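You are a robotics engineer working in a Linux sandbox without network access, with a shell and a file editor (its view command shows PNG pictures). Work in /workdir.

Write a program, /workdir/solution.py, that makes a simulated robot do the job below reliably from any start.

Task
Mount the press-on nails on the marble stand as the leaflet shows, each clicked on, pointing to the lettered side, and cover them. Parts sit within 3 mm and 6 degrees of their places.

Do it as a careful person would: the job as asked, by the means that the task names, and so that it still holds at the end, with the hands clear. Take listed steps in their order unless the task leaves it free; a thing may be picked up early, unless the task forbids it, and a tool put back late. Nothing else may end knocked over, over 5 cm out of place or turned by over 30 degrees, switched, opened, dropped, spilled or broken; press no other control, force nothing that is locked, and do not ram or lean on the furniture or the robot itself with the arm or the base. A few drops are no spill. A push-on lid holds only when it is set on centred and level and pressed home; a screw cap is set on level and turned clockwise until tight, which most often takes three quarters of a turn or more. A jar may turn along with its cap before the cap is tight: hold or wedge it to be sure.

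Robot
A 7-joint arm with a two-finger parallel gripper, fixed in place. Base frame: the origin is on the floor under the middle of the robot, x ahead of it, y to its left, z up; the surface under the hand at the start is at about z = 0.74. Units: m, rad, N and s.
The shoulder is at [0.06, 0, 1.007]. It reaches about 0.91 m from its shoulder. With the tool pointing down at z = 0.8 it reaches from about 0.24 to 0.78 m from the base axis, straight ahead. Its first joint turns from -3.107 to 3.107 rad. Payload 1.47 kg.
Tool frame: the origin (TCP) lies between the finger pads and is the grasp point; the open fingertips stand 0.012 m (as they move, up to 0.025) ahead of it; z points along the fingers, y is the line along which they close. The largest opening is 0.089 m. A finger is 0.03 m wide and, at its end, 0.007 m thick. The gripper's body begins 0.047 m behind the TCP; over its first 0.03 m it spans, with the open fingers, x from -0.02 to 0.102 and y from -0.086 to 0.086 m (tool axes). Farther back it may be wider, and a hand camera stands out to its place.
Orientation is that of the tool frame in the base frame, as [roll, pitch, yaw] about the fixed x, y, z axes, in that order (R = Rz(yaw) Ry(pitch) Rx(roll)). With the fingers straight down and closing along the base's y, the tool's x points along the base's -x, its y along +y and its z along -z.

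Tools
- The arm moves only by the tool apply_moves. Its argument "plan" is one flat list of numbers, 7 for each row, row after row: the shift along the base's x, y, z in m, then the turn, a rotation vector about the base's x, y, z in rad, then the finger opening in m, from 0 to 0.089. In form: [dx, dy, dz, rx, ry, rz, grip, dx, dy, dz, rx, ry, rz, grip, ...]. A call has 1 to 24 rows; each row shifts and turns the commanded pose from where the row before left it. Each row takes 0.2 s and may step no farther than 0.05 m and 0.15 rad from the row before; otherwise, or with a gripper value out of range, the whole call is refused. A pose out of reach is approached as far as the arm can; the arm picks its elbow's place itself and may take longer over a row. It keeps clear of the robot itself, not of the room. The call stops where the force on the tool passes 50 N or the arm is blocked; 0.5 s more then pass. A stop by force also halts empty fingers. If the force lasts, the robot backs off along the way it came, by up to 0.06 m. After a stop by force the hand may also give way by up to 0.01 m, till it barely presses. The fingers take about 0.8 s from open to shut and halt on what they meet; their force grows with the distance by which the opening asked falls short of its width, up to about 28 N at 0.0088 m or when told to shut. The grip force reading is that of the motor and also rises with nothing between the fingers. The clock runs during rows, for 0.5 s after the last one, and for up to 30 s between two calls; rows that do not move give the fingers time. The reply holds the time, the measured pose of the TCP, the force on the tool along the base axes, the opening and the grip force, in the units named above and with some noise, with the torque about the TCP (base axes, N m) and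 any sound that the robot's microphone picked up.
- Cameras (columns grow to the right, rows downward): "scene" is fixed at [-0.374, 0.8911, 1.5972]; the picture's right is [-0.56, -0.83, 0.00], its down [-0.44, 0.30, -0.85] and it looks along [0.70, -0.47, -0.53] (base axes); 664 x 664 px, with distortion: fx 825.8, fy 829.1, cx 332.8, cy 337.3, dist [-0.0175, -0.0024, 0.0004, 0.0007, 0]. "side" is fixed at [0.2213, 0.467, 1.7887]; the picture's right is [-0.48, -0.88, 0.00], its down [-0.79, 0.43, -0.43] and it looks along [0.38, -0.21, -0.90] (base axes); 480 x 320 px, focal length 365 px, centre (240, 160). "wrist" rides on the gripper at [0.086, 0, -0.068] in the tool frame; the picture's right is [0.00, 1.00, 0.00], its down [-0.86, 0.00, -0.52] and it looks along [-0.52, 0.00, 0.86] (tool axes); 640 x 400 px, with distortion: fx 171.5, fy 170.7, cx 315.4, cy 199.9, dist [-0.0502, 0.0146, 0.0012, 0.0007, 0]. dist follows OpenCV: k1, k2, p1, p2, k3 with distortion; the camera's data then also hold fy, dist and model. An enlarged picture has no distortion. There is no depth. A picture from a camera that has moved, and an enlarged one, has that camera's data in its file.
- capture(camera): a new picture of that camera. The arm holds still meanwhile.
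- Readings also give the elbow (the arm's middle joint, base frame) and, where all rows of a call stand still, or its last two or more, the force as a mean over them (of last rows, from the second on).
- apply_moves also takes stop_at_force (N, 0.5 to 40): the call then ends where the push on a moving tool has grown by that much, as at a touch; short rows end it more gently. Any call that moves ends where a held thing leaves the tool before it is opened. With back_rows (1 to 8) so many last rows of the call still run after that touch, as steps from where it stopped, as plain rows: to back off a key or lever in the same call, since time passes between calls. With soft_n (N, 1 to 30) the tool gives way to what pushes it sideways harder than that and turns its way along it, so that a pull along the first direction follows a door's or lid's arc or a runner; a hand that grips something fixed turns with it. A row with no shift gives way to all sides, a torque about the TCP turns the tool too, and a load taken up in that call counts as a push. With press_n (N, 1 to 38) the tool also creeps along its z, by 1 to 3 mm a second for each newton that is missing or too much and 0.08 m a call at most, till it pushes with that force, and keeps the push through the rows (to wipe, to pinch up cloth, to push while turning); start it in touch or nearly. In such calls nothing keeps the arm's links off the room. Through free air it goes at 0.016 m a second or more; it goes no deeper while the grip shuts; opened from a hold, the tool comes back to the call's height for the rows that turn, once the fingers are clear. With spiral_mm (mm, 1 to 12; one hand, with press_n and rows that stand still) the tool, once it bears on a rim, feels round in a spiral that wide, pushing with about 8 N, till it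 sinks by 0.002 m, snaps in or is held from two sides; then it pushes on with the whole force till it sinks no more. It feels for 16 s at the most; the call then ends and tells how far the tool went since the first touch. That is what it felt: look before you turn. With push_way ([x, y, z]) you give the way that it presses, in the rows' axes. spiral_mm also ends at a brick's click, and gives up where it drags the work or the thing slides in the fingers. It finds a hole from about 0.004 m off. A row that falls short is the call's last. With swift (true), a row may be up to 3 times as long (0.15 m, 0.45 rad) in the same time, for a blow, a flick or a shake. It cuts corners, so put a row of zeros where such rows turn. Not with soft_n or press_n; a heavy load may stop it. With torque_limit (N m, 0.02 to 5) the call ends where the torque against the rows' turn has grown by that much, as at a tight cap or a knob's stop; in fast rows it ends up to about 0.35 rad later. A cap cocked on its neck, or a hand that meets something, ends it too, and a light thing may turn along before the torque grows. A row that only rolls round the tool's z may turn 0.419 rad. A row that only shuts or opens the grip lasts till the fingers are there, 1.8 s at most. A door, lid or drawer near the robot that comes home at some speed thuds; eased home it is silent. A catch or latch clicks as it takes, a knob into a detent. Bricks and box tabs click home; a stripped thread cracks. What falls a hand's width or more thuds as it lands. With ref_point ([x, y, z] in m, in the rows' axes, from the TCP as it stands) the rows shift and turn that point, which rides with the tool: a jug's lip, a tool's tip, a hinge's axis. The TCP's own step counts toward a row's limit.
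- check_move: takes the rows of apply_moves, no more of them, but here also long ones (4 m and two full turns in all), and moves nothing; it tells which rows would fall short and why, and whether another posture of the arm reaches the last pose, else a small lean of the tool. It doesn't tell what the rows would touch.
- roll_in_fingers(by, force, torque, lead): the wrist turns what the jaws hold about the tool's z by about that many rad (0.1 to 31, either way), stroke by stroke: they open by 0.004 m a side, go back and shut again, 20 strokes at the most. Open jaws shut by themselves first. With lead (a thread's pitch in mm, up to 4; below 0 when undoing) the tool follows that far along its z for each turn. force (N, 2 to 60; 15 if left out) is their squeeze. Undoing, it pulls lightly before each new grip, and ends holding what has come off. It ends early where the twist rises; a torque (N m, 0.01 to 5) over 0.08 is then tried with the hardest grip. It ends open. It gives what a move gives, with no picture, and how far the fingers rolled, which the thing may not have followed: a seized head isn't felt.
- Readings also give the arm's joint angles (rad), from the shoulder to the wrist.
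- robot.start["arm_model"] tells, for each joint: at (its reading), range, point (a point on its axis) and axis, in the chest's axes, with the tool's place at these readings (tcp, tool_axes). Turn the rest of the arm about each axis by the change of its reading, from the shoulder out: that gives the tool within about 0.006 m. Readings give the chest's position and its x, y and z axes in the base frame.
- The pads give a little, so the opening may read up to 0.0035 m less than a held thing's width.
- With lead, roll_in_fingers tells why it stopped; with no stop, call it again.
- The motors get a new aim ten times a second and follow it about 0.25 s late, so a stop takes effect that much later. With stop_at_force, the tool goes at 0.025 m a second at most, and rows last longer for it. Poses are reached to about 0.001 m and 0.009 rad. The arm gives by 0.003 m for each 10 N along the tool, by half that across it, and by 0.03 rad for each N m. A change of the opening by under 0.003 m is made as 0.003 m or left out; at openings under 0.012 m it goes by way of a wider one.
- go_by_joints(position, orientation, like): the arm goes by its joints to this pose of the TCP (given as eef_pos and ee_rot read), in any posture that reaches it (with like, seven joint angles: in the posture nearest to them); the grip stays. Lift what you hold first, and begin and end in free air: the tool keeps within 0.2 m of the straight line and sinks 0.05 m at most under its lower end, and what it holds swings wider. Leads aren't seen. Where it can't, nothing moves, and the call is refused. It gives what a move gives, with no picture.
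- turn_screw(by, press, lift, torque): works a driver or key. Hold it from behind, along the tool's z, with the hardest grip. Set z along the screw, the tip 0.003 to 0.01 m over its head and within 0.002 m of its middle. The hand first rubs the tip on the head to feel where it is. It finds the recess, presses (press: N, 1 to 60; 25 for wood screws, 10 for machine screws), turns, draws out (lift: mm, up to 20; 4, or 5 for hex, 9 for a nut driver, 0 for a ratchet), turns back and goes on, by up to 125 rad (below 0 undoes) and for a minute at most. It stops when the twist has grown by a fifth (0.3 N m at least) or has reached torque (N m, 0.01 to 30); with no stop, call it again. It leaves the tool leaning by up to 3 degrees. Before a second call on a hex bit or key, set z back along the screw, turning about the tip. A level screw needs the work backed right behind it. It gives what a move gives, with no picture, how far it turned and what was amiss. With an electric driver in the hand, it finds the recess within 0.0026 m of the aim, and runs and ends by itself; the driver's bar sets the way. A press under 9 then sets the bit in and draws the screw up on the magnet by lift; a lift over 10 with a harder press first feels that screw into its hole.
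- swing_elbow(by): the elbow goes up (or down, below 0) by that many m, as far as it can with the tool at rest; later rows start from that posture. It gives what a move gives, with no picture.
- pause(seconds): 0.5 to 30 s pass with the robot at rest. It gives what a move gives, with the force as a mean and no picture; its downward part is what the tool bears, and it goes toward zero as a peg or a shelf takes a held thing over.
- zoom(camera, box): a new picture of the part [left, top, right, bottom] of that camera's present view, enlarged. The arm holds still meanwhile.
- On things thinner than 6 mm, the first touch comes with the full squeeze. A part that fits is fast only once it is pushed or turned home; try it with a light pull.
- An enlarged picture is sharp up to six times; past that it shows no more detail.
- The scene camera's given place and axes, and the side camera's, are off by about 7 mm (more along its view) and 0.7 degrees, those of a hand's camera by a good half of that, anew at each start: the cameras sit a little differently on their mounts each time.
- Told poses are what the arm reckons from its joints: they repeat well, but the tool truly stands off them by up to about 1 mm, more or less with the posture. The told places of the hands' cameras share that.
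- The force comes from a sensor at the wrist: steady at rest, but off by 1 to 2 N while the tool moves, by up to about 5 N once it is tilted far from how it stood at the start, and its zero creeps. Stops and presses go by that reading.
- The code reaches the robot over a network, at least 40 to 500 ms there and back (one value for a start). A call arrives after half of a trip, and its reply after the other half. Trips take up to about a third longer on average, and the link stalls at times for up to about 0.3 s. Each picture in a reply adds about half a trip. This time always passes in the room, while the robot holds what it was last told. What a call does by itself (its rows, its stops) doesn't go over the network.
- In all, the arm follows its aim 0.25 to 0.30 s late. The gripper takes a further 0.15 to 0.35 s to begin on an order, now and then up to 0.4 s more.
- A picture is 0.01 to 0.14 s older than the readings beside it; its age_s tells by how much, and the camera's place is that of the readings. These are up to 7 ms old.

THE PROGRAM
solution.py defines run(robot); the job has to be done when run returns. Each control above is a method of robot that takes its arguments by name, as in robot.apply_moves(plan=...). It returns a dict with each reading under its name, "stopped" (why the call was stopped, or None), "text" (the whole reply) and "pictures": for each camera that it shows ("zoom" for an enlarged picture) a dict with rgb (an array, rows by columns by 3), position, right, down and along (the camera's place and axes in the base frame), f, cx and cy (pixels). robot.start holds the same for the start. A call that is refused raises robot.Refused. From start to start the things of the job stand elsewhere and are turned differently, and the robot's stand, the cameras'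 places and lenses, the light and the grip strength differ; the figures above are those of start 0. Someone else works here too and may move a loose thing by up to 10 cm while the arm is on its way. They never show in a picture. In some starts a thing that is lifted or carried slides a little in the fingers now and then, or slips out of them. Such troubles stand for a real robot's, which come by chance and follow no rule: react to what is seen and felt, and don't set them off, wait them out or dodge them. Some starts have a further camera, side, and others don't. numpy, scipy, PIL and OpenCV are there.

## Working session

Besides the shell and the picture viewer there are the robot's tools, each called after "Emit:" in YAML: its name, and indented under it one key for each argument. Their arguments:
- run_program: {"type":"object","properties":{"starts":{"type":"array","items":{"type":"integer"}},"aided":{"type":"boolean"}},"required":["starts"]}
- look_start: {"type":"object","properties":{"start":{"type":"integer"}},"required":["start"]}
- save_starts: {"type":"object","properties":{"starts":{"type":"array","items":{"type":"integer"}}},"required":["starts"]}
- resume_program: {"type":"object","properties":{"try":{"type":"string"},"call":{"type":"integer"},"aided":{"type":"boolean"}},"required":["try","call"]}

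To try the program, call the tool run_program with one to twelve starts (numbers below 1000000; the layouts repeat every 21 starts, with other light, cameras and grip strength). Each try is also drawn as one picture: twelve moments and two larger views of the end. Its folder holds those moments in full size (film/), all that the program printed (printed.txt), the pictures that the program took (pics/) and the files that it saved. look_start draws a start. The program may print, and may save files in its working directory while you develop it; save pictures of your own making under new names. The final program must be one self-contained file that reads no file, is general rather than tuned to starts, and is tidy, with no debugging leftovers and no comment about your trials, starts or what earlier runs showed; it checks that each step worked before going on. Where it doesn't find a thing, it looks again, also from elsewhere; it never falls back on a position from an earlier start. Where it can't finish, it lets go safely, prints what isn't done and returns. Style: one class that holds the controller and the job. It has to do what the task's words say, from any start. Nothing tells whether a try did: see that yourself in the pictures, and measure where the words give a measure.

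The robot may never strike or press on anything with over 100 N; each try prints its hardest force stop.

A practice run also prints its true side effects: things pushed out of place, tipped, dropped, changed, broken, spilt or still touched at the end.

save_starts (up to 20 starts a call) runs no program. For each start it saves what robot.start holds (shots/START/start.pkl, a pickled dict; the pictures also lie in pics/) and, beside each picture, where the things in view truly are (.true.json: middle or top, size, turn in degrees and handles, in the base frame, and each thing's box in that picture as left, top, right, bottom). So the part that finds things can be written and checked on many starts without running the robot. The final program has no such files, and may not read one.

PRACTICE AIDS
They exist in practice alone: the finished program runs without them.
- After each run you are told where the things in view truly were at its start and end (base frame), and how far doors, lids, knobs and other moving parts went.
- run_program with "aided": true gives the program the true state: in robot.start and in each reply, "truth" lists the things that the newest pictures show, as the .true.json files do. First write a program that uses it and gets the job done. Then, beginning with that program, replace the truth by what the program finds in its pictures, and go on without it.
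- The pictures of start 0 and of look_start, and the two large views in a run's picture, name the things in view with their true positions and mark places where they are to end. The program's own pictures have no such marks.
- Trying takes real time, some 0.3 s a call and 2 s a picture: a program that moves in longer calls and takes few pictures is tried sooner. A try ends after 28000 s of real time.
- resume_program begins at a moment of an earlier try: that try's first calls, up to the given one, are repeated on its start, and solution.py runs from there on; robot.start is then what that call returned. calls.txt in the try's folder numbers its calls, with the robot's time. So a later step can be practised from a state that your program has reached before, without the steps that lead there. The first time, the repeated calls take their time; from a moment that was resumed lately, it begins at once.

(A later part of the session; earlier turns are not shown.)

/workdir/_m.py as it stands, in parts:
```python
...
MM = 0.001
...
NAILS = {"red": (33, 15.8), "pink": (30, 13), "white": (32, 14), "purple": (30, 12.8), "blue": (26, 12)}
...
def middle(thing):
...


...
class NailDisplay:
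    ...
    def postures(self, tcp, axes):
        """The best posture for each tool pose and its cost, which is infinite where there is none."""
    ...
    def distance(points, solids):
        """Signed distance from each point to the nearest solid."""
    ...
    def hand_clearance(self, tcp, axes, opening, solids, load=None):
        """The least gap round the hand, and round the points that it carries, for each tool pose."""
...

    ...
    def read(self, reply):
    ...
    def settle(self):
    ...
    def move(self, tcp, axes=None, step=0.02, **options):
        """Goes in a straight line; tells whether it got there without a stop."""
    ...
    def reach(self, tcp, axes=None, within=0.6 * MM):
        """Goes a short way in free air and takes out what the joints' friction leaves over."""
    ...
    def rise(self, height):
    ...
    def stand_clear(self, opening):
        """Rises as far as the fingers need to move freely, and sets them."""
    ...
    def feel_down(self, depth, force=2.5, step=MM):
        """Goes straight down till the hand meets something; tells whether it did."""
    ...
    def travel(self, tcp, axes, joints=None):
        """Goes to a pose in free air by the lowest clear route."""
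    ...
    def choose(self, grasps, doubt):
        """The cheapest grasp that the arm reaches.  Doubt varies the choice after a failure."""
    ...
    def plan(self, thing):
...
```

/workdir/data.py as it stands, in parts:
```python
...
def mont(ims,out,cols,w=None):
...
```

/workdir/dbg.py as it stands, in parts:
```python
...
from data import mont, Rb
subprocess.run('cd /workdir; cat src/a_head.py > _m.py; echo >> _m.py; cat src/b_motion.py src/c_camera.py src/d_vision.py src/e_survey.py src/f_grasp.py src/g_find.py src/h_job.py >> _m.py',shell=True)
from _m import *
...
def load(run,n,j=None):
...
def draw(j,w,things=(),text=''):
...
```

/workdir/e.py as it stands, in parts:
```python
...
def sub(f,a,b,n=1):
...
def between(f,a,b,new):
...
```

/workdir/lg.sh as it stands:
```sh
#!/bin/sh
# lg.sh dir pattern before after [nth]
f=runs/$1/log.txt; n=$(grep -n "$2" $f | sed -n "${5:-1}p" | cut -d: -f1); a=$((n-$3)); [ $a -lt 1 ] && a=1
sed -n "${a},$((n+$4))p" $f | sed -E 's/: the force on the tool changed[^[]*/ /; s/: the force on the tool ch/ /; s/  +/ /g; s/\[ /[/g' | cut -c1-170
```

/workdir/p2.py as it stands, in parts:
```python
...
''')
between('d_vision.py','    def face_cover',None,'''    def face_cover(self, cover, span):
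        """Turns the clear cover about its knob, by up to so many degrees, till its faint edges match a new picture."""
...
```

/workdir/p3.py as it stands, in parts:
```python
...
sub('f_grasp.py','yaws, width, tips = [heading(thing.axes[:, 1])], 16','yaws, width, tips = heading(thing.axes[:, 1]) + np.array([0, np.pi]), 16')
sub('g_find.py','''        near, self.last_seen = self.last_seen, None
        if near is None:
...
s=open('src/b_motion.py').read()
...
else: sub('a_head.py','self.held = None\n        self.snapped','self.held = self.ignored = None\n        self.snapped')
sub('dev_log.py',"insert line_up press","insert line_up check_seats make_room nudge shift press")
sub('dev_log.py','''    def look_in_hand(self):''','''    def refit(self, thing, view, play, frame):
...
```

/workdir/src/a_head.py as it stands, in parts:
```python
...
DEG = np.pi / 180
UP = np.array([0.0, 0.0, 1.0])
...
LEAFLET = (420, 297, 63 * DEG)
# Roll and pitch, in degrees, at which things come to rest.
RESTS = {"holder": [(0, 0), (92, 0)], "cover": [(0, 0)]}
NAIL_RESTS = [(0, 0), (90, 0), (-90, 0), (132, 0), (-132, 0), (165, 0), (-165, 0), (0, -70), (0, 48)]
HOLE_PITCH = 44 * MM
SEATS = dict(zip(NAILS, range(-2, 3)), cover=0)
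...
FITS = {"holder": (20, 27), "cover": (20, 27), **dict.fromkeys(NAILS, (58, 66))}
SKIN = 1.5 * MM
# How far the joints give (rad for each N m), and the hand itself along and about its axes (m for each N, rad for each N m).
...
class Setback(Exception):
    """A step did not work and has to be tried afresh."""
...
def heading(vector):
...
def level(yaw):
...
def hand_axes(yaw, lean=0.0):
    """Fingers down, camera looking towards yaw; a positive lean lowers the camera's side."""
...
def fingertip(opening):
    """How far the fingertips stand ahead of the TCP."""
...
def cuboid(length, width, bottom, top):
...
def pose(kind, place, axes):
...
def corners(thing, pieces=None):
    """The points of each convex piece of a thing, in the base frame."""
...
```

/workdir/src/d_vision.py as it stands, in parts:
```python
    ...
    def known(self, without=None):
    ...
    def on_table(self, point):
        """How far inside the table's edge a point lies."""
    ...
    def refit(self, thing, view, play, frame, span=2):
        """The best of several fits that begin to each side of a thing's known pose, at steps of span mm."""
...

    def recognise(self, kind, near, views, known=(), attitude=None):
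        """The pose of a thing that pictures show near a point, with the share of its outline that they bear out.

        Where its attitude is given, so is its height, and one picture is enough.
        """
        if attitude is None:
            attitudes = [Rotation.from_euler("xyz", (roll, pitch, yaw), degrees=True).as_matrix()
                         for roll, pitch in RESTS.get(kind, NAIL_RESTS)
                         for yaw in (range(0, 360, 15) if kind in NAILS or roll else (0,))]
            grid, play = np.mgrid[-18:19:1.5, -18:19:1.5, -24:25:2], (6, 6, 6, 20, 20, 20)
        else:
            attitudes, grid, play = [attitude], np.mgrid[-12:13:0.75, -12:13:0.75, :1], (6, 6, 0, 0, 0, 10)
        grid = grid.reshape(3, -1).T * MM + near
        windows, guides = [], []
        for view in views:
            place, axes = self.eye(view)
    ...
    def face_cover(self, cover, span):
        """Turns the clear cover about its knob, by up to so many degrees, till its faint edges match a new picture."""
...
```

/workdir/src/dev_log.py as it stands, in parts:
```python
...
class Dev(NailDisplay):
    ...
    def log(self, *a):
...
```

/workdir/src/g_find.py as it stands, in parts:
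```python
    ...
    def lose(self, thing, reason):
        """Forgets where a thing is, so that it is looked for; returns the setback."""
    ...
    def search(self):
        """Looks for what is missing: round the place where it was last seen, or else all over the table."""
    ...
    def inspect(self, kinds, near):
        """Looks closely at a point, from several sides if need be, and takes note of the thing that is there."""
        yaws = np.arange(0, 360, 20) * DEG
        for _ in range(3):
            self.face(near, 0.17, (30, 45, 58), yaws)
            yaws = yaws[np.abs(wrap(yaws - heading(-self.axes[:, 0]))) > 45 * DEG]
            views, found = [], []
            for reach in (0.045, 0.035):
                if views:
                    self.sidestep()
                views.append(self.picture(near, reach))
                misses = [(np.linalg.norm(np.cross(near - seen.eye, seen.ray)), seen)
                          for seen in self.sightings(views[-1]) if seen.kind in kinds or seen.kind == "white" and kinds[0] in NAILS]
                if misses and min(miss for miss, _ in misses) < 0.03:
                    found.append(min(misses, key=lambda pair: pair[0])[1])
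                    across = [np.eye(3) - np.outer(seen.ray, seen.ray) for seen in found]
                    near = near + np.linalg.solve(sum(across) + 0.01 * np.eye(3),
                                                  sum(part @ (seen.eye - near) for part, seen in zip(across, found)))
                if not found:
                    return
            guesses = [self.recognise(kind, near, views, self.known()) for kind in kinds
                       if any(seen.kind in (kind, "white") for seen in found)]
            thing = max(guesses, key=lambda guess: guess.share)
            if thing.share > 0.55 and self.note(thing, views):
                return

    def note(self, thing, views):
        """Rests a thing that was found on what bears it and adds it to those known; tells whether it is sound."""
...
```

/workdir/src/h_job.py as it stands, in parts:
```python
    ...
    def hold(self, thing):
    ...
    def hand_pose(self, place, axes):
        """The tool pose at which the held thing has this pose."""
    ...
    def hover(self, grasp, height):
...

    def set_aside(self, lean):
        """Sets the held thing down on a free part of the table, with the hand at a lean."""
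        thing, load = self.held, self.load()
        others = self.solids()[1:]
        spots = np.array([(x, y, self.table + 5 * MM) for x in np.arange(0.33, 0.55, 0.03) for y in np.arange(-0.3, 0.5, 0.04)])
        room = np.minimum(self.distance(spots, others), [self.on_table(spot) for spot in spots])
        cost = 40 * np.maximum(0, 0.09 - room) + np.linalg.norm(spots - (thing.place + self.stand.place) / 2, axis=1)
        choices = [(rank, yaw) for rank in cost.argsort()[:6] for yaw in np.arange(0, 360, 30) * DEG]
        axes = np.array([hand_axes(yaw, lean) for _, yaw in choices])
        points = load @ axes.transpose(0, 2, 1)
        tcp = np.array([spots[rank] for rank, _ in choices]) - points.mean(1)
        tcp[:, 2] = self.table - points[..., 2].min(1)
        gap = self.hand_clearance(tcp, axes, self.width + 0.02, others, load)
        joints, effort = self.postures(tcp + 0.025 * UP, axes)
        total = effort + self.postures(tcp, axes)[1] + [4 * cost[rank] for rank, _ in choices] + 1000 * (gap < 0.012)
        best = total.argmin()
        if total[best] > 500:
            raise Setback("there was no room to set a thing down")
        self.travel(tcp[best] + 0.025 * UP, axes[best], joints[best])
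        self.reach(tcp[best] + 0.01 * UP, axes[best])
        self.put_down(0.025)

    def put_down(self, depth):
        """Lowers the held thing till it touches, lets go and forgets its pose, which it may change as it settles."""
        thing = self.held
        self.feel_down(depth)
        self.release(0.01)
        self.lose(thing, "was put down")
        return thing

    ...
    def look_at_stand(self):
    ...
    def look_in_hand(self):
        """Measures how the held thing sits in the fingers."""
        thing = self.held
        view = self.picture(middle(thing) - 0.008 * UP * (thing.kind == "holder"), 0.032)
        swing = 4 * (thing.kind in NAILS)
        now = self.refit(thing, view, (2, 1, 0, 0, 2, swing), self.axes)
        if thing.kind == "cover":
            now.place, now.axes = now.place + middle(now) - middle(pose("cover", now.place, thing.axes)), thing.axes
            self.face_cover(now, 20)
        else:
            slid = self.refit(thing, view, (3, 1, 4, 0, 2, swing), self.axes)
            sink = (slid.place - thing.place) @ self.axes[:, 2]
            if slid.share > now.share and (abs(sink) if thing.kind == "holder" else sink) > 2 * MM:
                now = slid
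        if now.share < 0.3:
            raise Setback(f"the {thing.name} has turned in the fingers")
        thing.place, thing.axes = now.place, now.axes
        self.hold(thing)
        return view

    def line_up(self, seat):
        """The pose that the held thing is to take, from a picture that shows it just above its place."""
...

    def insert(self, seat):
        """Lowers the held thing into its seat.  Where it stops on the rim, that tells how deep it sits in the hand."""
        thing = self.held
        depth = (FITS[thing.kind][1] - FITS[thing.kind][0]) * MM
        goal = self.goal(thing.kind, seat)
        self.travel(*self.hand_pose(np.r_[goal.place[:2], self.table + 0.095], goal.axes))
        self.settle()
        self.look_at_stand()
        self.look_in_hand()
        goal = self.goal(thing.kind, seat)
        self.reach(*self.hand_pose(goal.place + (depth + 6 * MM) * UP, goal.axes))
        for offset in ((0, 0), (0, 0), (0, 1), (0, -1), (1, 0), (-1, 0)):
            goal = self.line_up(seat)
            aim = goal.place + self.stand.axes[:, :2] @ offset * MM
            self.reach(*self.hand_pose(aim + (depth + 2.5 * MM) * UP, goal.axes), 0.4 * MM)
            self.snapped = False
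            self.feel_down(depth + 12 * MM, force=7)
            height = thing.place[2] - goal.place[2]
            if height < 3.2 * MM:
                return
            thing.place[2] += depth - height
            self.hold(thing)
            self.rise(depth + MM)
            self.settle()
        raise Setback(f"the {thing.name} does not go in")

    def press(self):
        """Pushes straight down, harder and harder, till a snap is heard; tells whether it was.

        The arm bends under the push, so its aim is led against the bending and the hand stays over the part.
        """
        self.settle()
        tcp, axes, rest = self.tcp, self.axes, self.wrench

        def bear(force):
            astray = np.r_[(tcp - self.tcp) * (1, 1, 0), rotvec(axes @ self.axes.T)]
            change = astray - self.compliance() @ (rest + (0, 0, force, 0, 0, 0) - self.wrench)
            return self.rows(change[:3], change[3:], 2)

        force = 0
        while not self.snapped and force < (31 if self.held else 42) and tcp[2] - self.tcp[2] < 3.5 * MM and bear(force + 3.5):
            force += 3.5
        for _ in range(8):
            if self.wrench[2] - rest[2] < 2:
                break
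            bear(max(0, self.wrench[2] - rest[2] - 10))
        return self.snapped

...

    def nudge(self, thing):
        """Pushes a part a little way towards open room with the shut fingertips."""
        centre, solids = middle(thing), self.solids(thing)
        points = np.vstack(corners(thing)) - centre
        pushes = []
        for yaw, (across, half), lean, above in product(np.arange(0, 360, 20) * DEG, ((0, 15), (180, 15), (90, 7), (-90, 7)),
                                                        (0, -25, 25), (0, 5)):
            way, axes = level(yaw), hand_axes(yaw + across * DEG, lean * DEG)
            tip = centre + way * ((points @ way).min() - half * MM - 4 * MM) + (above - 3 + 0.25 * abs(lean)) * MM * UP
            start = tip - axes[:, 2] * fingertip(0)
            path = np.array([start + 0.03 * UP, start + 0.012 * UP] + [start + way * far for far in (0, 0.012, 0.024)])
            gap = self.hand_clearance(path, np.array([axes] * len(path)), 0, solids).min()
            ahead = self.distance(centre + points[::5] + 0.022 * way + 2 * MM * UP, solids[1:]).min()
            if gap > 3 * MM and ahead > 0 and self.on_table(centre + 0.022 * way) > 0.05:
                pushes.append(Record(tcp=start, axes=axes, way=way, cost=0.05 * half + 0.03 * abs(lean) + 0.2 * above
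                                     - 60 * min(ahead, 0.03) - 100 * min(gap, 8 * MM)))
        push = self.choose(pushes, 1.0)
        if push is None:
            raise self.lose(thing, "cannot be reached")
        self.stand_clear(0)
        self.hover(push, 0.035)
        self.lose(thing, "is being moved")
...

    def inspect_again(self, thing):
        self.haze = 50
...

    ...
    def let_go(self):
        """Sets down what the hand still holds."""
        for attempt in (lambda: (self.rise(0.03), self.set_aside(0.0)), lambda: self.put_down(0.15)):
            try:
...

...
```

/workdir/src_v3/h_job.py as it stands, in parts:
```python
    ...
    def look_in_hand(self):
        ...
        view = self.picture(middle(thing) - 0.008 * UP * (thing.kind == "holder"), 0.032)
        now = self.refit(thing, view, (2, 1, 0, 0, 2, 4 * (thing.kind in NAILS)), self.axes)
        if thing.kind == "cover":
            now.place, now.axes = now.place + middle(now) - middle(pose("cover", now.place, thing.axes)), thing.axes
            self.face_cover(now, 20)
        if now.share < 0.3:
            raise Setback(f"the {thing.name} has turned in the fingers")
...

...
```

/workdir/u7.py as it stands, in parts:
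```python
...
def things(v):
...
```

```bash
cd /workdir && ./lg.sh 019_start12 "does not sit" 32 0 | grep -v "^[^ ]* [^ ]* ! None" | head -27; echo; ./lg.sh 019_start12 "does not sit" 28 0 3 | grep -v "^[^ ]* [^ ]* ! None"
```

```text
 989.9 #659 fit stand [v95] s0.87 d [0.08 -0.44 -0.24] [0. 0. 0.06]
 989.9 #660 refit v96 <purple [547.7 24.2 834.9] rpy[-0. -1.4 -174.3] s0.52> d [0.51 0.13 0. ] [-0.1 1.4 0.7]
 989.9 #660 refit v96 <purple [554.5 24.5 829.7] rpy[-0.1 -0.2 -174.8] s0.63> d [7.31 0.42 -5.15] [-0. 0.2 0.2]
 989.9 #660 hold [-6.82 -0.1 33.51] w12.9 <purple [554.5 24.5 829.7] rpy[-0.1 -0.2 -174.8] s0.81>
 993.9 #662 reach 4s [540.1 23.6 845.5] err [-0.15 0.18 0.66] [-0.33 -0.03 -0.2 ]
 993.9 #662 line_up 1
 993.9 #663 refit v97 <purple [546.5 24.1 812.7] rpy[0.4 -0.2 -175.4] s0.68> d [-0.37 0.14 -0. ] [-0. 0.2 -0.1]
 993.9 #663 refit v97 <purple [547.8 24.1 811.7] rpy[0.3 0.4 -175.5] s0.71> d [0.87 0.15 -0.98] [0. -0.4 -0.3]
 993.9 #663 hold [-6.45 0.07 33.51] w12.9 <purple [546.5 24.1 812.7] rpy[0.4 -0.2 -175.4] s0.81>
 993.9 #663 refit v97 <holder [546.7 24. 760.1] rpy[0. 0. -85.] s0.74> d [-0.36 0.08 0. ] [0. 0. 0.]
 993.9 #663 -> <purple [546.7 24. 798.1] rpy[0. 0. -175.] s0.00> cpu 0.3
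1001.7 #669 reach 8s [539.9 23.5 842. ] err [0.27 0.18 0.09] [-0.37 0.22 -0.33]
1009.5 #673 feel_down 20.0 True [0.2 -0.2 -7.9] [0.2 0. 0.1]
1009.5 #673 press
1012.0 #675 bear [-0.3 0.1 -0.3] [0.6 -0.2 3.8 0.03 -0.03 -0.01]
1013.3 #676 bear [0. 0.2 -0.4] [0.2 0.2 7.4 0.05 -0.03 -0.01]
1014.6 #677 bear [0.1 0.5 -0.5] [-0.1 0.1 8.9 0.01 0.01 -0.01]
1015.8 #678 bear [0.1 0. -0.5] [-0.3 0.9 14.6 0.05 -0.02 -0.01]
1017.1 #679 bear [0. 0.1 -0.6] [0.7 -0.2 17.5 0.01 -0.11 -0.01]
1018.3 #680 bear [0. -0.1 -0.7] [-0.6 0. 21.6 0.08 -0.08 -0.01]
1019.6 #681 bear [-0.8 -0.2 -1.2] [-0.3 0.3 22.2 0.06 -0.06 -0.01]
1020.9 #682 bear [-1. -0.1 -4. ] [-1.6 -0.6 24.2 0.01 -0.1 -0.01]
1022.1 #683 bear [-0.8 -0.4 -4.4] [-1.5 -0.5 15.1 0.05 -0.01 -0.01]
1023.4 #684 bear [-0.8 0. -4.3] [-0.6 -0.5 6.2 0.02 0.04 -0.02]
1024.6 #685 bear [0.8 0. -3.6] [-0.2 0.2 1.3 -0.01 0. -0.02]
1024.6 #685 -> False cpu 0.0
1024.6 #685 release 0.004

2248.2 #1506 reach 4s [540.3 23.4 845.3] err [-0.26 -0.39 0.11] [0.12 0.09 -0.03]
2248.2 #1506 line_up 1
2248.2 #1507 refit v185 <purple [546.8 23.6 812.2] rpy[-0.1 0.3 -175. ] s0.69> d [0.34 0.1 0. ] [0. -0.4 0.1]
2248.2 #1507 refit v185 <purple [546. 23.6 812.7] rpy[-0.1 3.4 -173.8] s0.70> d [-0.43 0.03 0.56] [0.3 -3.5 1.3]
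2248.2 #1507 hold [-6.73 -0.08 33.26] w12.9 <purple [546.8 23.6 812.2] rpy[-0.1 0.3 -175. ] s0.84>
2248.2 #1507 refit v185 <holder [547.7 23.9 760.1] rpy[0. 0. -85.1] s0.76> d [0.93 -0. 0. ] [0. 0. 0.]
2248.2 #1507 -> <purple [547.7 23.9 798.1] rpy[0. 0. -175.1] s0.00> cpu 0.3
2256.2 #1513 reach 8s [541.1 23.3 841.8] err [-0.69 -0.21 -0.64] [0.14 -0.32 0.09]
2264.2 #1517 feel_down 20.0 True [0.7 -0.2 -6.9] [0.5 -0.2 0.1]
2264.2 #1517 press
2266.8 #1519 bear [-0.9 0.4 -0.3] [0.6 -0.5 4.2 0.12 0. -0.01]
2268.1 #1520 bear [0.4 0.1 -0.6] [-0.3 -0.1 5.9 0.09 0.04 -0.01]
2269.3 #1521 bear [-0.3 0. -0.5] [0.3 0.2 11. 0.11 0.02 -0.01]
2270.6 #1522 bear [0.8 0.1 -0.6] [-0.5 0. 14.6 0.12 0.02 -0.01]
2271.8 #1523 bear [-0.9 0.1 -0.5] [1.4 -0.8 15.5 0.09 -0.11 -0.01]
2273.1 #1524 bear [-0.1 -0.1 -0.9] [-1.1 0.3 21.7 0.15 -0.06 -0.01]
2274.4 #1525 bear [-0.2 0.1 -1.8] [-1.2 -0.3 23.2 0.13 -0.05 0. ]
2275.6 #1526 bear [-1.9 -0.2 -4.2] [-0.7 -0.6 23.2 0.11 -0.09 -0.01]
2276.9 #1527 bear [-0.8 -0.1 -4.6] [-2.1 -0.7 13. 0.14 0.01 -0.01]
2278.1 #1528 bear [-0.7 -0.3 -4.4] [-1.4 -0.6 6.4 0.15 0.02 -0.01]
2279.4 #1529 bear [0.2 -0.1 -3.9] [0. -0.6 -0.1 0.13 0.03 -0.01]
2279.4 #1529 -> False cpu 0.1
2279.4 #1529 release 0.004
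2283.8 #1532 confirm <purple [548.1 23.5 797.2] rpy[-0.3 0.3 -175.1] s0.84 seat1>
2283.8 #1533 recognise [v186] <purple [537.5 10.1 798.1] rpy[-0.3 0.3 -176.9] s0.15> d [-10.2 -13.78 0. ] dyaw -1.9
2283.8 #1533 refit v186 <purple [547.2 26.8 798.1] rpy[-0.3 0.3 -176.2] s0.23> d [-0.49 2.99 0. ] [-0. 0. -1.1]
2283.8 #1533 SETBACK the purple nail does not sit at its place
```

```bash
cd /workdir && cat > w7.py <<'E'
from dbg import *
from u7 import things
import re
from multiprocessing import Pool
def one(run):
    run=run[5:]; L=open('runs/'+run+'/log.txt').read(); j=None; out=[]
    for blk in re.split(r'\n(?=[^\n]* insert )',L)[1:]:
        blk=re.split(r'\n[^\n]* (?:release|let_go)',blk)[0]
        for m in list(re.finditer(r'(?:refit|in_hand) v(\d+)',blk))[:1]:
            j,v=load(run,int(m[1]),j); h=j.held
            if h is None or h.kind=='cover': continue
            T=min([t for t in things(v) if (h.kind+' p' in t['name'] or h.kind=='holder' and t['name']=='nail tip holder')],key=lambda t:np.linalg.norm(t['centre']-middle(h)),default=None)
            if T is None: continue
            sw=4*(h.kind in NAILS)
            a=j.refit(h,v,(2,1,0,0,2,sw),j.axes); r=j.refit(h,v,(3,1,4,0,2,sw),j.axes)
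            c=h.place+h.axes@((0,0,.023) if h.kind=='holder' else (.08*NAILS[h.kind][0]*MM,0,.009))
            out.append((run,int(m[1]),h.kind,(np.array(T['centre'])-c)@j.axes*1e3,T.get('tilt',0),(a.place-h.place)@j.axes*1e3,a.share,(r.place-h.place)@j.axes*1e3,r.share))
    return out
R=sum(Pool(2).map(one,sorted(glob.glob('runs/01[6789]*'))),[]); pickle.dump(R,open('w7.pkl','wb'))
for kinds in (NAILS,['holder']):
    S=[r for r in R if r[2] in kinds]; print(len(S),'median true',np.median([r[3] for r in S],0))
    for r in S:
        if abs(r[3][2])>2.2 or abs(r[7][2])>2.5 or abs(r[5][0])>2: print(r[0],r[1],r[2][:4],'true x%+.1f z%+.1f t%d'%(r[3][0],r[3][2],r[4]),'| x%+.1f s%.2f'%(r[5][0],r[6]),'| x%+.1f z%+.1f s%.2f'%(r[7][0],r[7][2],r[8]))
E
python3 w7.py
```

```text
124 median true [-0.85  0.01  0.87]
016_start0 140 blue true x+0.4 z+1.3 t0 | x+1.9 s0.61 | x-4.0 z+5.2 s0.63
016_start4 130 blue true x-0.5 z-2.3 t0 | x-2.8 s0.70 | x-2.1 z-0.7 s0.76
017_start13 93 whit true x+0.5 z-1.7 t2 | x-0.6 s0.52 | x+0.5 z-2.6 s0.61
017_start13 104 red true x-0.0 z+1.9 t0 | x+2.4 s0.52 | x+0.2 z+1.8 s0.60
017_start13 118 pink true x-2.2 z+2.5 t0 | x+0.3 s0.52 | x-1.8 z+1.9 s0.54
017_start14 149 red true x+0.6 z+0.7 t0 | x+2.2 s0.58 | x-0.1 z+1.9 s0.62
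017_start15 102 red true x-0.8 z+1.3 t0 | x+2.5 s0.54 | x+0.5 z+1.6 s0.61
017_start16 151 red true x-2.8 z+3.8 t0 | x+0.5 s0.41 | x-2.5 z+2.4 s0.56
017_start16 170 blue true x-3.3 z+2.8 t0 | x-1.4 s0.65 | x-7.9 z+5.0 s0.64
017_start16 202 pink true x-3.1 z+2.6 t0 | x-1.1 s0.54 | x-1.6 z+1.0 s0.54
017_start16 218 purp true x-2.9 z+3.0 t0 | x-0.1 s0.50 | x-1.0 z+0.8 s0.50
017_start6 102 purp true x-0.7 z-0.2 t1 | x-2.4 s0.56 | x-0.7 z-1.3 s0.58
017_start6 112 whit true x+0.1 z-4.4 t3 | x-4.4 s0.53 | x-0.0 z-4.6 s0.68
017_start8 97 whit true x+1.1 z+1.0 t0 | x+2.2 s0.61 | x+1.5 z+0.7 s0.58
017_start8 119 pink true x-1.8 z-0.1 t2 | x-2.4 s0.55 | x-1.8 z-0.6 s0.57
017_start9 90 red true x-2.7 z+1.9 t0 | x+0.9 s0.48 | x-3.0 z+3.2 s0.58
017_start9 116 blue true x-0.8 z+4.1 t7 | x+1.4 s0.44 | x-3.5 z+5.8 s0.66
018_start12 74 purp true x-0.4 z-0.1 t0 | x-0.4 s0.56 | x-5.9 z+4.2 s0.64
018_start16 77 red true x-0.2 z+2.6 t0 | x-0.1 s0.57 | x-2.1 z+1.6 s0.59
018_start16 86 whit true x-1.6 z+3.0 t0 | x-1.6 s0.53 | x-2.3 z+0.6 s0.60
018_start16 95 blue true x-1.4 z+3.5 t0 | x+0.2 s0.56 | x-2.2 z+2.4 s0.59
018_start16 107 pink true x-1.2 z+2.8 t0 | x-0.7 s0.52 | x-1.7 z+0.9 s0.57
018_start17 112 blue true x-1.0 z+0.2 t0 | x-2.2 s0.62 | x-3.5 z+1.3 s0.67
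018_start18 83 whit true x-1.5 z-2.1 t3 | x-4.5 s0.60 | x-2.0 z-2.7 s0.66
018_start19 91 purp true x+1.8 z-4.6 t2 | x-2.6 s0.68 | x-0.2 z-3.0 s0.78
018_start6 82 red true x+0.3 z+1.8 t13 | x-1.4 s0.49 | x-5.3 z+3.0 s0.55
018_start7 115 blue true x+1.4 z+1.4 t0 | x+2.1 s0.73 | x+1.4 z+0.7 s0.78
018_start7 160 red true x-3.8 z+3.1 t19 | x+1.4 s0.45 | x+0.1 z+1.3 s0.49
019_start12 96 purp true x-1.2 z+0.9 t0 | x-0.5 s0.52 | x-7.3 z+5.2 s0.63
019_start12 184 purp true x-0.9 z-0.1 t0 | x-0.4 s0.61 | x-6.9 z+4.9 s0.69
019_start19 128 pink true x+0.3 z-0.2 t0 | x+3.1 s0.55 | x-0.3 z+1.2 s0.66
019_start3 108 purp true x-0.9 z-1.0 t1 | x-2.8 s0.66 | x-2.4 z-0.4 s0.65
019_start3 140 red true x-1.1 z+2.8 t0 | x+1.3 s0.62 | x-0.5 z+1.6 s0.62
153 median true [-0.72 -0.07  0.38]
016_start0 59 hold true x-0.6 z+5.1 t1 | x+4.4 s0.35 | x+2.2 z+3.6 s0.35
016_start3 66 hold true x-1.0 z+2.2 t0 | x+0.7 s0.79 | x+0.4 z+0.5 s0.80
016_start5 42 hold true x-0.1 z+1.1 t1 | x+2.0 s0.80 | x+2.0 z+0.0 s0.80
017_start16 45 hold true x-2.6 z+4.4 t0 | x+0.5 s0.42 | x-0.6 z+1.7 s0.65
017_start16 63 hold true x-2.9 z+3.6 t1 | x+0.3 s0.53 | x-0.4 z+0.9 s0.61
017_start16 101 hold true x-3.7 z+3.4 t0 | x-0.7 s0.61 | x-1.4 z+1.1 s0.71
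017_start16 107 hold true x-2.6 z+2.8 t1 | x+0.2 s0.60 | x-0.2 z+0.6 s0.62
017_start16 127 hold true x-2.9 z+3.3 t0 | x+0.3 s0.57 | x-0.4 z+1.0 s0.57
017_start16 135 hold true x-2.3 z+2.6 t0 | x+0.1 s0.75 | x+0.2 z-0.2 s0.75
017_start7 43 hold true x+0.8 z+2.4 t1 | x+2.3 s0.76 | x+2.3 z+0.1 s0.78
017_start8 44 hold true x+0.3 z+1.8 t0 | x+2.6 s0.68 | x+2.0 z+0.9 s0.80
018_start16 42 hold true x+0.2 z+2.3 t1 | x+1.1 s0.52 | x+0.4 z+0.7 s0.58
018_start19 51 hold true x+3.0 z-3.3 t0 | x+1.2 s0.57 | x+3.2 z-2.8 s0.85
019_start19 42 hold true x+0.5 z+22.1 t7 | x+0.6 s0.30 | x-0.1 z+0.6 s0.31
```

```bash
cd /workdir && cat > y2.py <<'E'
from e import *
between('h_job.py','        swing = 4 * (thing.kind in NAILS)','        if now.share < 0.3:','''        now = self.refit(thing, view, (2, 1, 0, 0, 2, 4 * (thing.kind in NAILS)), self.axes)
        if thing.kind == "cover":
            now.place, now.axes = now.place + middle(now) - middle(pose("cover", now.place, thing.axes)), thing.axes
            self.face_cover(now, 20)
''')
between('h_job.py','    def insert(','    def press(','''    def insert(self, seat):
        """Lowers the held thing into its seat.  A part first touches the rim, which tells how deep it sits in the hand."""
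        thing = self.held
        depth = (FITS[thing.kind][1] - FITS[thing.kind][0]) * MM
        goal = self.goal(thing.kind, seat)
        self.travel(*self.hand_pose(np.r_[goal.place[:2], self.table + 0.095], goal.axes))
        self.settle()
        self.look_at_stand()
        self.look_in_hand()
        goal = self.goal(thing.kind, seat)
        self.reach(*self.hand_pose(goal.place + (depth + 7 * MM) * UP, goal.axes))
        for offset in RIM_SPOTS[thing.kind] + [(0, 0), (0, 0), (0, 1), (0, -1), (1, 0), (-1, 0)]:
            on_rim = offset in RIM_SPOTS[thing.kind]
            goal = self.line_up(seat)
            aim = goal.place + self.stand.axes[:, :2] @ offset * MM
            self.reach(*self.hand_pose(aim + (depth + (7 if on_rim else 2.5) * MM) * UP, goal.axes), 0.4 * MM)
            self.snapped = False
            if not self.feel_down(depth + 12 * MM, force=2.5 if on_rim else 7):
                raise Setback(f"the {thing.name} found nothing under it")
            height = thing.place[2] - goal.place[2]
            if height < depth / 2 and not on_rim:
                return
            thing.place[2] += depth - height
            self.hold(thing)
            self.rise(5 * MM)
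            self.reach(*self.hand_pose(goal.place + (depth + 5 * MM) * UP, goal.axes), 1.5 * MM)
        raise Setback(f"the {thing.name} does not go in")

''')
sub('a_head.py','SKIN = 1.5','''# How far beside its seat a thing bears flat on that rim, along and across the stand.
RIM_SPOTS = {"holder": [(0, -14)], "cover": [], **dict.fromkeys(NAILS, [(4.7, 0)])}
SKIN = 1.5''')
E
python3 y2.py; python3 dbg.py 019_start12 111 113 115 116 019_start19 42 43; ./lg.sh 019_start19 "turned in the" 7 14 | grep -v "! None"; ./lg.sh 019_start3 "held up" 6 3
```

```text
 232.6 #183 reach 6s [361.3 180.9 778.4] err [-0.33 0.38 0.16] [-0.19 0.15 0.02]
 235.6 #185 feel_down 5.2 False [0.1 0. -5.5] [0.5 -0.5 -0.2]
 237.0 #186 hold [-0.15 0.05 34.35] w20.1 <holder [361.1 181.3 738.9] rpy[-0.2 -0.1 -60.4] s0.78>
 238.3 #187 insert 2
 245.8 #192 fit stand [v41] s0.96 d [-0.62 -0.12 -0.34] [0. 0. -0.01]
 245.8 #193 refit v42 <holder [532.8 -133.7 834.1] rpy[-0.7 0.1 -87.1] s0.30> d [-0.61 0.83 0. ] [-0. 0.8 0. ]
 245.8 #193 refit v42 <holder [533.5 -133.6 833.5] rpy[-0.9 0.1 -87.1] s0.31> d [0.04 0.89 -0.58] [-0. 1. 0.]
 245.8 #193 SETBACK the holder has turned in the fingers
 245.8 #193 SETBACK the holder has turned in the fingers
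 245.8 #193 let_go
 248.4 #194 set_aside 0
 251.9 #197 SETBACK the hand met something on its way
 256.5 #201 feel_down 150.0 True [-0.1 0. -0.1] [0.7 -0.4 -0.1]
 256.5 #201 release 0.01
 260.4 #204 search
 265.6 #209 inspect [holder] [390.1 -221.6 761.4]
 271.2 #215 recognise [v44 v45] <holder [384.8 -218.5 756.1] rpy[120.8 -3.6 34.6] s-0.05> d [8.81 -10.87 -26.21] 
 278.5 #221 recognise [v46 v47] <holder [394.6 -221.6 740.2] rpy[0.3 -12.2 0.1] s0.44> d [0.08 -2.73 -8.87] 
 285.4 #227 recognise [v48 v49] <holder [388.5 -221.4 739.7] rpy[-0.3 -0. 0.2] s0.68> d [-1.86 -4.12 -8.35] 
1252.9 #970 pick <blue [423. 11. 747.7] rpy[-96.2 -2.3 75.1] s0.88> grasp(w26.0 o38.0 tcp[399.7 19.5 769. ] lean-50 put30 c3.3)
1262.5 #976 REFUSED go_by_joints it found no way there; nothing [-0.8 -0.48 0.83 2.6 0.86 0.88 -1.85] [-0.87 -0.68 0.99 2.63 1.1 0.8 -1.44] [0.44 0.07 0.9 ] [0.46 0.08 0.
1264.5 #977 REFUSED go_by_joints it found no way there; nothing [-0.79 -0.62 0.93 2.64 1.04 0.74 -1.4 ] [-0.91 -0.87 1.35 2.69 1.54 0.54 -1.02] [0.46 0.08 0.92] [0.47 0.1
1266.4 #978 REFUSED go_by_joints it found no way there; nothing [-0.73 -0.5 1.23 2.72 1.31 0.18 -0.93] [-0.82 -1.2 1.88 2.91 2.51 0.38 -0.89] [0.47 0.1 0.89] [0.4 0.02 0.
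1268.9 #979 REFUSED go_by_joints it found no way there; nothing [0.1 0.24 0.43 3.08 0.73 -1.03 0.02] [-0.86 -1.25 1.98 2.89 2.6 0.41 -0.9 ] [0.41 0.03 0.82] [0.4 0.02 0.8
1269.9 #980 retreat
1276.8 #983 SETBACK the arm was held up on its way
1276.8 #983 SETBACK the arm was held up on its way
1276.8 #983 SETBACK the arm was held up on its way
1276.8 #983 let_go
```

View /workdir/m.png

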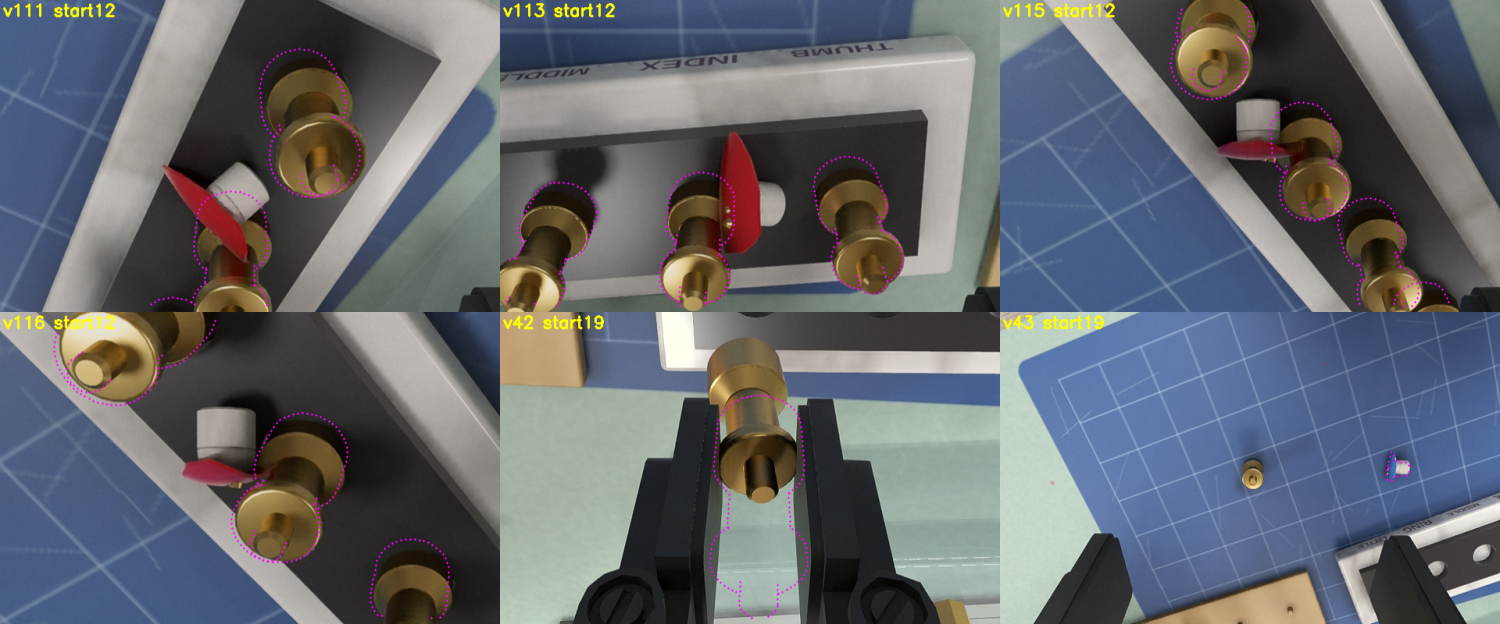

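```bash
cd /workdir && cat > y2.py <<'E'
from e import *
sub('a_head.py','''# Roll and pitch, in degrees, at which things come to rest.
RESTS = {"holder": [(0, 0), (92, 0)], "cover": [(0, 0)]}
NAIL_RESTS = [(0, 0), (90, 0), (-90, 0), (132, 0), (-132, 0), (165, 0), (-165, 0), (0, -70), (0, 48)]
''','''# Roll and pitch, in degrees, at which things come to rest on the flat, and at which they may lean on something.
RESTS = {"holder": [(0, 0), (92, 0)], "cover": [(0, 0)], **dict.fromkeys(
    NAILS, [(0, 0), (90, 0), (-90, 0), (132, 0), (-132, 0), (165, 0), (-165, 0), (0, -70), (0, 48)])}
PROPPED = {"holder": [(roll, 0) for roll in (20, 40, 65, 115, 140, 165)], "cover": [(20, 0), (45, 0), (70, 0), (90, 0)],
           **dict.fromkeys(NAILS, [(45, 0), (-45, 0), (180, 70), (180, -70), *product(range(-135, 181, 45), (-35, 35))])}
''')
sub('d_vision.py','def recognise(self, kind, near, views, known=(), attitude=None):','def recognise(self, kind, near, views, known=(), attitude=None, rests=RESTS):')
sub('d_vision.py','RESTS.get(kind, NAIL_RESTS)','rests[kind]')
sub('g_find.py','''            thing = max(guesses, key=lambda guess: guess.share)
''','''            thing = max(guesses, key=lambda guess: guess.share)
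            if thing.share < 0.65:
                propped = self.recognise(thing.kind, near, views, self.known(), rests=PROPPED)
                thing = propped if propped.share > thing.share + 0.05 else thing
''')
sub('dev_log.py','''    def recognise(self, kind, near, views, known=(), attitude=None):
        self.quiet += 1; r = super().recognise(kind, near, views, known, attitude)''','''    def recognise(self, kind, near, views, known=(), attitude=None, rests=RESTS):
        self.quiet += 1; r = super().recognise(kind, near, views, known, attitude, rests)''')
between('h_job.py','    def nudge(','    def inspect_again','''    def pushes(self, thing):
        """Ways to shove a part towards open room with the shut fingertips."""
        centre, solids = middle(thing), self.solids(thing)
        points = np.vstack(corners(thing)) - centre
        found = []
        for yaw, far in product(heading(self.stand.axes[:, 0]) + np.arange(0, 360, 22.5) * DEG, (0.02, 0.011)):
            way = level(yaw)
            ahead = self.distance(centre + points[::5] + far * way + 2 * MM * UP, solids[1:]).min()
            if ahead < -1.5 * MM or self.on_table(centre + far * way) < 0.05:
                continue
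            for across, lean, height in product((0, 180, 90, -90), (0, -25, 25, -50), (2, 5, 9)):
                axes = hand_axes(yaw + across * DEG, lean * DEG)
                tips = (cuboid(30, 14, 0, 0) + (0, 0, fingertip(0))) @ axes.T
                start = (centre + way * ((points @ way).min() - (tips @ way).max() - 4 * MM)
                         + (points[:, 2].min() + height * MM - tips[:, 2].min()) * UP
                         - level(yaw + np.pi / 2) * (tips @ level(yaw + np.pi / 2)).mean())
                path = start + np.vstack([np.outer((0.03, 0.012), UP), np.outer(np.linspace(0, far + 4 * MM, 4), way)])
                gap = self.hand_clearance(path, np.array([axes] * len(path)), 0, solids).min()
                if gap > 2.2 * MM:
                    found.append(Record(tcp=start, axes=axes, way=way, far=far + 4 * MM, cost=0.02 * abs(lean)
                                        + 0.4 * (across % 180 == 0) + 0.1 * height - 100 * far
                                        - 60 * min(ahead, 0.03) - 150 * min(gap, 8 * MM)))
        return found

    def nudge(self, thing):
        push = self.choose(self.pushes(thing), 1.0)
        if push is None:
            raise self.lose(thing, "cannot be reached")
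        self.stand_clear(0)
        self.hover(push, 0.035)
        self.lose(thing, "is being moved")
        self.reach(push.tcp, push.axes)
        self.move(push.tcp + push.far * push.way, step=3 * MM, stop_at_force=6)
        self.move(push.tcp, step=5 * MM)
        self.inspect_again(pose(thing.kind, thing.place + push.far * push.way, thing.axes))

''')
sub('h_job.py','''        """Sets down what the hand still holds."""
        for attempt in (lambda: (self.rise(0.03), self.set_aside(0.0)),''','''        """Sets down what the hand still holds, which may hang lower than is known."""
        for attempt in (lambda: (self.rise(0.03), self.set_aside(0.0, 0.025)),''')
sub('h_job.py','''    def set_aside(self, lean):
        """Sets the held thing down on a free part of the table, with the hand at a lean."""
''','''    def set_aside(self, lean, sag=0.0):
        """Sets the held thing down on a free part of the table, with the hand at a lean, allowing for some sag."""
''')
between('h_job.py','        self.travel(tcp[best] + 0.025 * UP','    def put_down','''        self.travel(tcp[best] + (0.025 + sag) * UP, axes[best], joints[best])
        self.reach(tcp[best] + (0.01 + sag) * UP, axes[best])
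        self.put_down(0.025 + sag)

''')
sub('h_job.py','joints, effort = self.postures(tcp + 0.025 * UP, axes)','joints, effort = self.postures(tcp + (0.025 + sag) * UP, axes)')
E
python3 y2.py; cat > y5.py <<'E'
from y4 import *
import y4,time
def rec2(run,a,b,kind):
    L=open('runs/'+run+'/log.txt').read()
    m=re.search(r'recognise \[v%d v%d\] <%s \[([^]]*)\] rpy\[([^]]*)\] s(\S+)> d \[([^]]*)\]'%(a,b,kind),L)
    t=pose(kind,np.array(m[1].split(),float)*MM,Rotation.from_euler('xyz',np.array(m[2].split(),float),degrees=True).as_matrix())
    near=middle(t)-np.array(m[4].split(),float)*MM
    j,v=load(run,a); j,w=load(run,b,j); t0=time.time()
    r=j.recognise(kind,near,[v,w],j.known(),rests=PROPPED)
    print(a,b,'old',m[3],'new %.2f'%r.share,middle(r)*1e3,Rotation.from_matrix(r.axes).as_euler('xyz',degrees=True),'%.1fs'%(time.time()-t0))
    r=r if r.share>float(m[3]) else t
    j.parts.append(r); j.haze=0; t0=time.time(); g=j.plan(r); P=j.pushes(r); p=j.choose(P,0)
    print('   grasp',g and (g.width,g.cost,g.put),'pushes',len(P),p and (p.way,p.far,p.cost,p.axes[2]),'%.1fs'%(time.time()-t0))
    return [draw(j,w,[r])]
ims=sum([rec2('019_start9',a,a+1,'holder') for a in (48,50,52)]+[rec2('019_start12',a,a+1,'red') for a in (111,113,115)],[])
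mont(ims,'m.png',3,450)
E
python3 y5.py
```

```text
48 49 old 0.33 new 0.78 [582.65 -22.59 773.27] [  36.75   13.29 -103.28] 1.6s
   grasp (0.0177, np.float64(0.9949139755697831), np.float64(-0.5235987755982988)) pushes 0 None 1.4s
50 51 old 0.21 new 0.73 [581.68 -22.97 772.9 ] [ 38.46  -7.66 -76.02] 1.6s
   grasp (0.0177, np.float64(0.9669845960617741), np.float64(-0.5934119456780721)) pushes 0 None 1.3s
52 53 old 0.28 new 0.17 [580.94 -18.5  773.64] [ 63.46  -2.31 117.87] 1.8s
   grasp (0.0177, np.float64(1.713825324498575), np.float64(-1.0821041362364843)) pushes 0 None 1.1s
111 112 old 0.26 new 0.15 [513.82 116.58 771.34] [-179.28  -44.82   44.73] 4.5s
   grasp None pushes 0 None 3.8s
113 114 old 0.44 new 0.78 [529.58 124.79 777.92] [ -48.01   41.52 -178.52] 4.5s
   grasp None pushes 15 (array([0.89, 0.46, 0.  ]), 0.015, np.float64(-1.0118938397528816), array([ 0.,  0., -1.])) 5.5s
115 116 old 0.61 new 0.63 [531.25 124.51 777.8 ] [ 37.13 -48.89  16.51] 4.2s
   grasp (np.float64(0.02460957954534138), np.float64(13.043043139260412), np.float64(-0.10471975511965978)) pushes 0 None 6.2s
```

View /workdir/m.png

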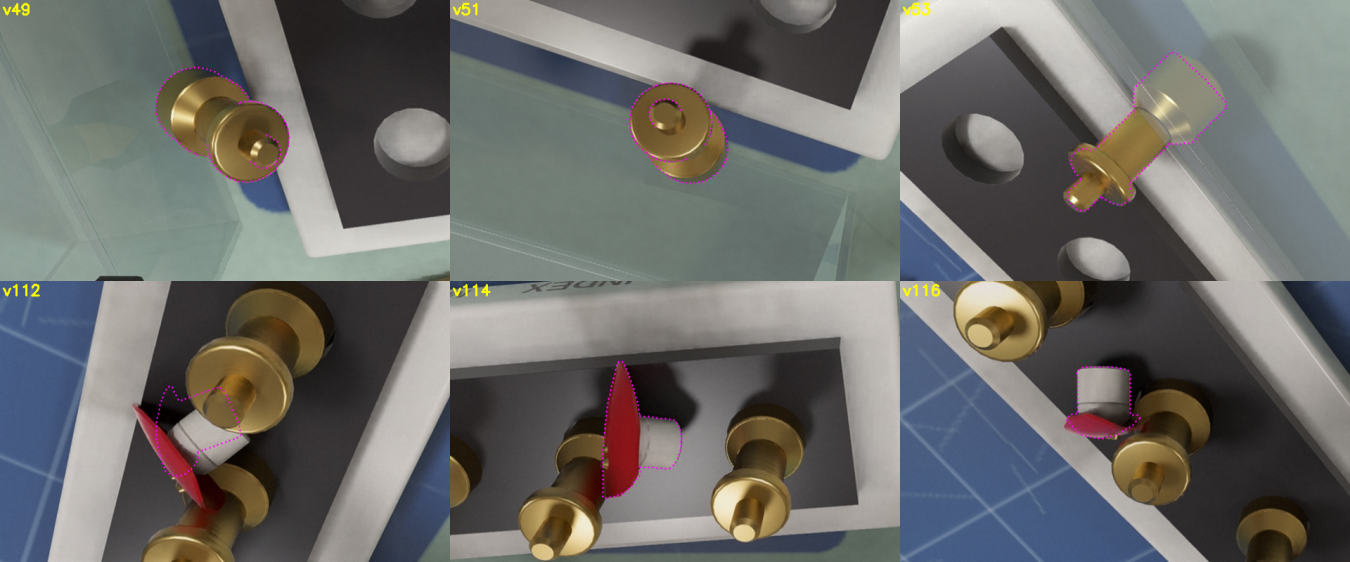

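```bash
cd /workdir && cat > y8.py <<'E'
from dbg import *
from u7 import things
import re,sys
R=[]
for run in sorted(glob.glob('runs/'+sys.argv[1]+'*')):
    run=run[5:]; L=open('runs/'+run+'/log.txt').read(); j=None
    for m in re.finditer(r'confirm <(\w+) [^\n]*rpy\[([^]]*)\][^\n]*\n[^\n]*recognise \[v(\d+)\] <\w+ [^\n]*rpy\[([^]]*)\] s(\S+)>[^\n]*\n[^\n]*refit v\d+ <[^\n]*rpy\[([^]]*)\] s(\S+)>',L):
        if m[1] not in NAILS: continue
        j,v=load(run,int(m[3]),j); T=[t for t in things(v) if m[1]+' p' in t['name']]; S=[t for t in things(v) if 'marble' in t['name']]
        if not T or not S or max(float(m[5]),float(m[7]))<.36: continue
        y=float((m[4] if float(m[5])>=float(m[7]) else m[6]).split()[2]); s=heading(-j.stand.axes[:,1])/DEG; w=lambda a:(a+180)%360-180
        R.append((m[1],T[0]['yaw']-S[0]['yaw'],w(y-s),w(float(m[2].split()[2])-s),max(float(m[5]),float(m[7]))))
for k in NAILS:
    A=np.array([r[1:] for r in R if r[0]==k]); print(k,len(A),'true',A[:,0].astype(int).tolist(),'meas-true sd %.1f max %.1f'%((A[:,1]-A[:,0]).std(),np.abs(A[:,1]-A[:,0]).max()),'min share %.2f'%A[:,3].min())
E
python3 y8.py "01[89]"; python3 y8.py "01[67]"
```

```text
red 7 true [0, 0, 0, 0, 0, 0, 0] meas-true sd 0.4 max 0.9 min share 0.78
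pink 9 true [-1, 1, -1, 1, 2, 0, -2, 2, 4] meas-true sd 0.6 max 1.4 min share 0.71
white 7 true [1, 3, 0, -1, 1, -1, 0] meas-true sd 0.5 max 0.9 min share 0.64
purple 9 true [-1, -1, 0, 0, 1, -1, -1, 0, 1] meas-true sd 0.5 max 1.2 min share 0.67
blue 12 true [1, 0, -1, -2, 1, 0, -4, -1, -1, 4, 4, 3] meas-true sd 0.5 max 1.3 min share 0.71Traceback (most recent call last):
  File "/workdir/y8.py", line 14, in <module>
    A=np.array([r[1:] for r in R if r[0]==k]); print(k,len(A),'true',A[:,0].astype(int).tolist(),'meas-true sd %.1f max %.1f'%((A[:,1]-A[:,0]).std(),np.abs(A[:,1]-A[:,0]).max()),'min share %.2f'%A[:,3].min())
                                                                     ~^^^^^
IndexError: too many indices for array: array is 1-dimensional, but 2 were indexed
```

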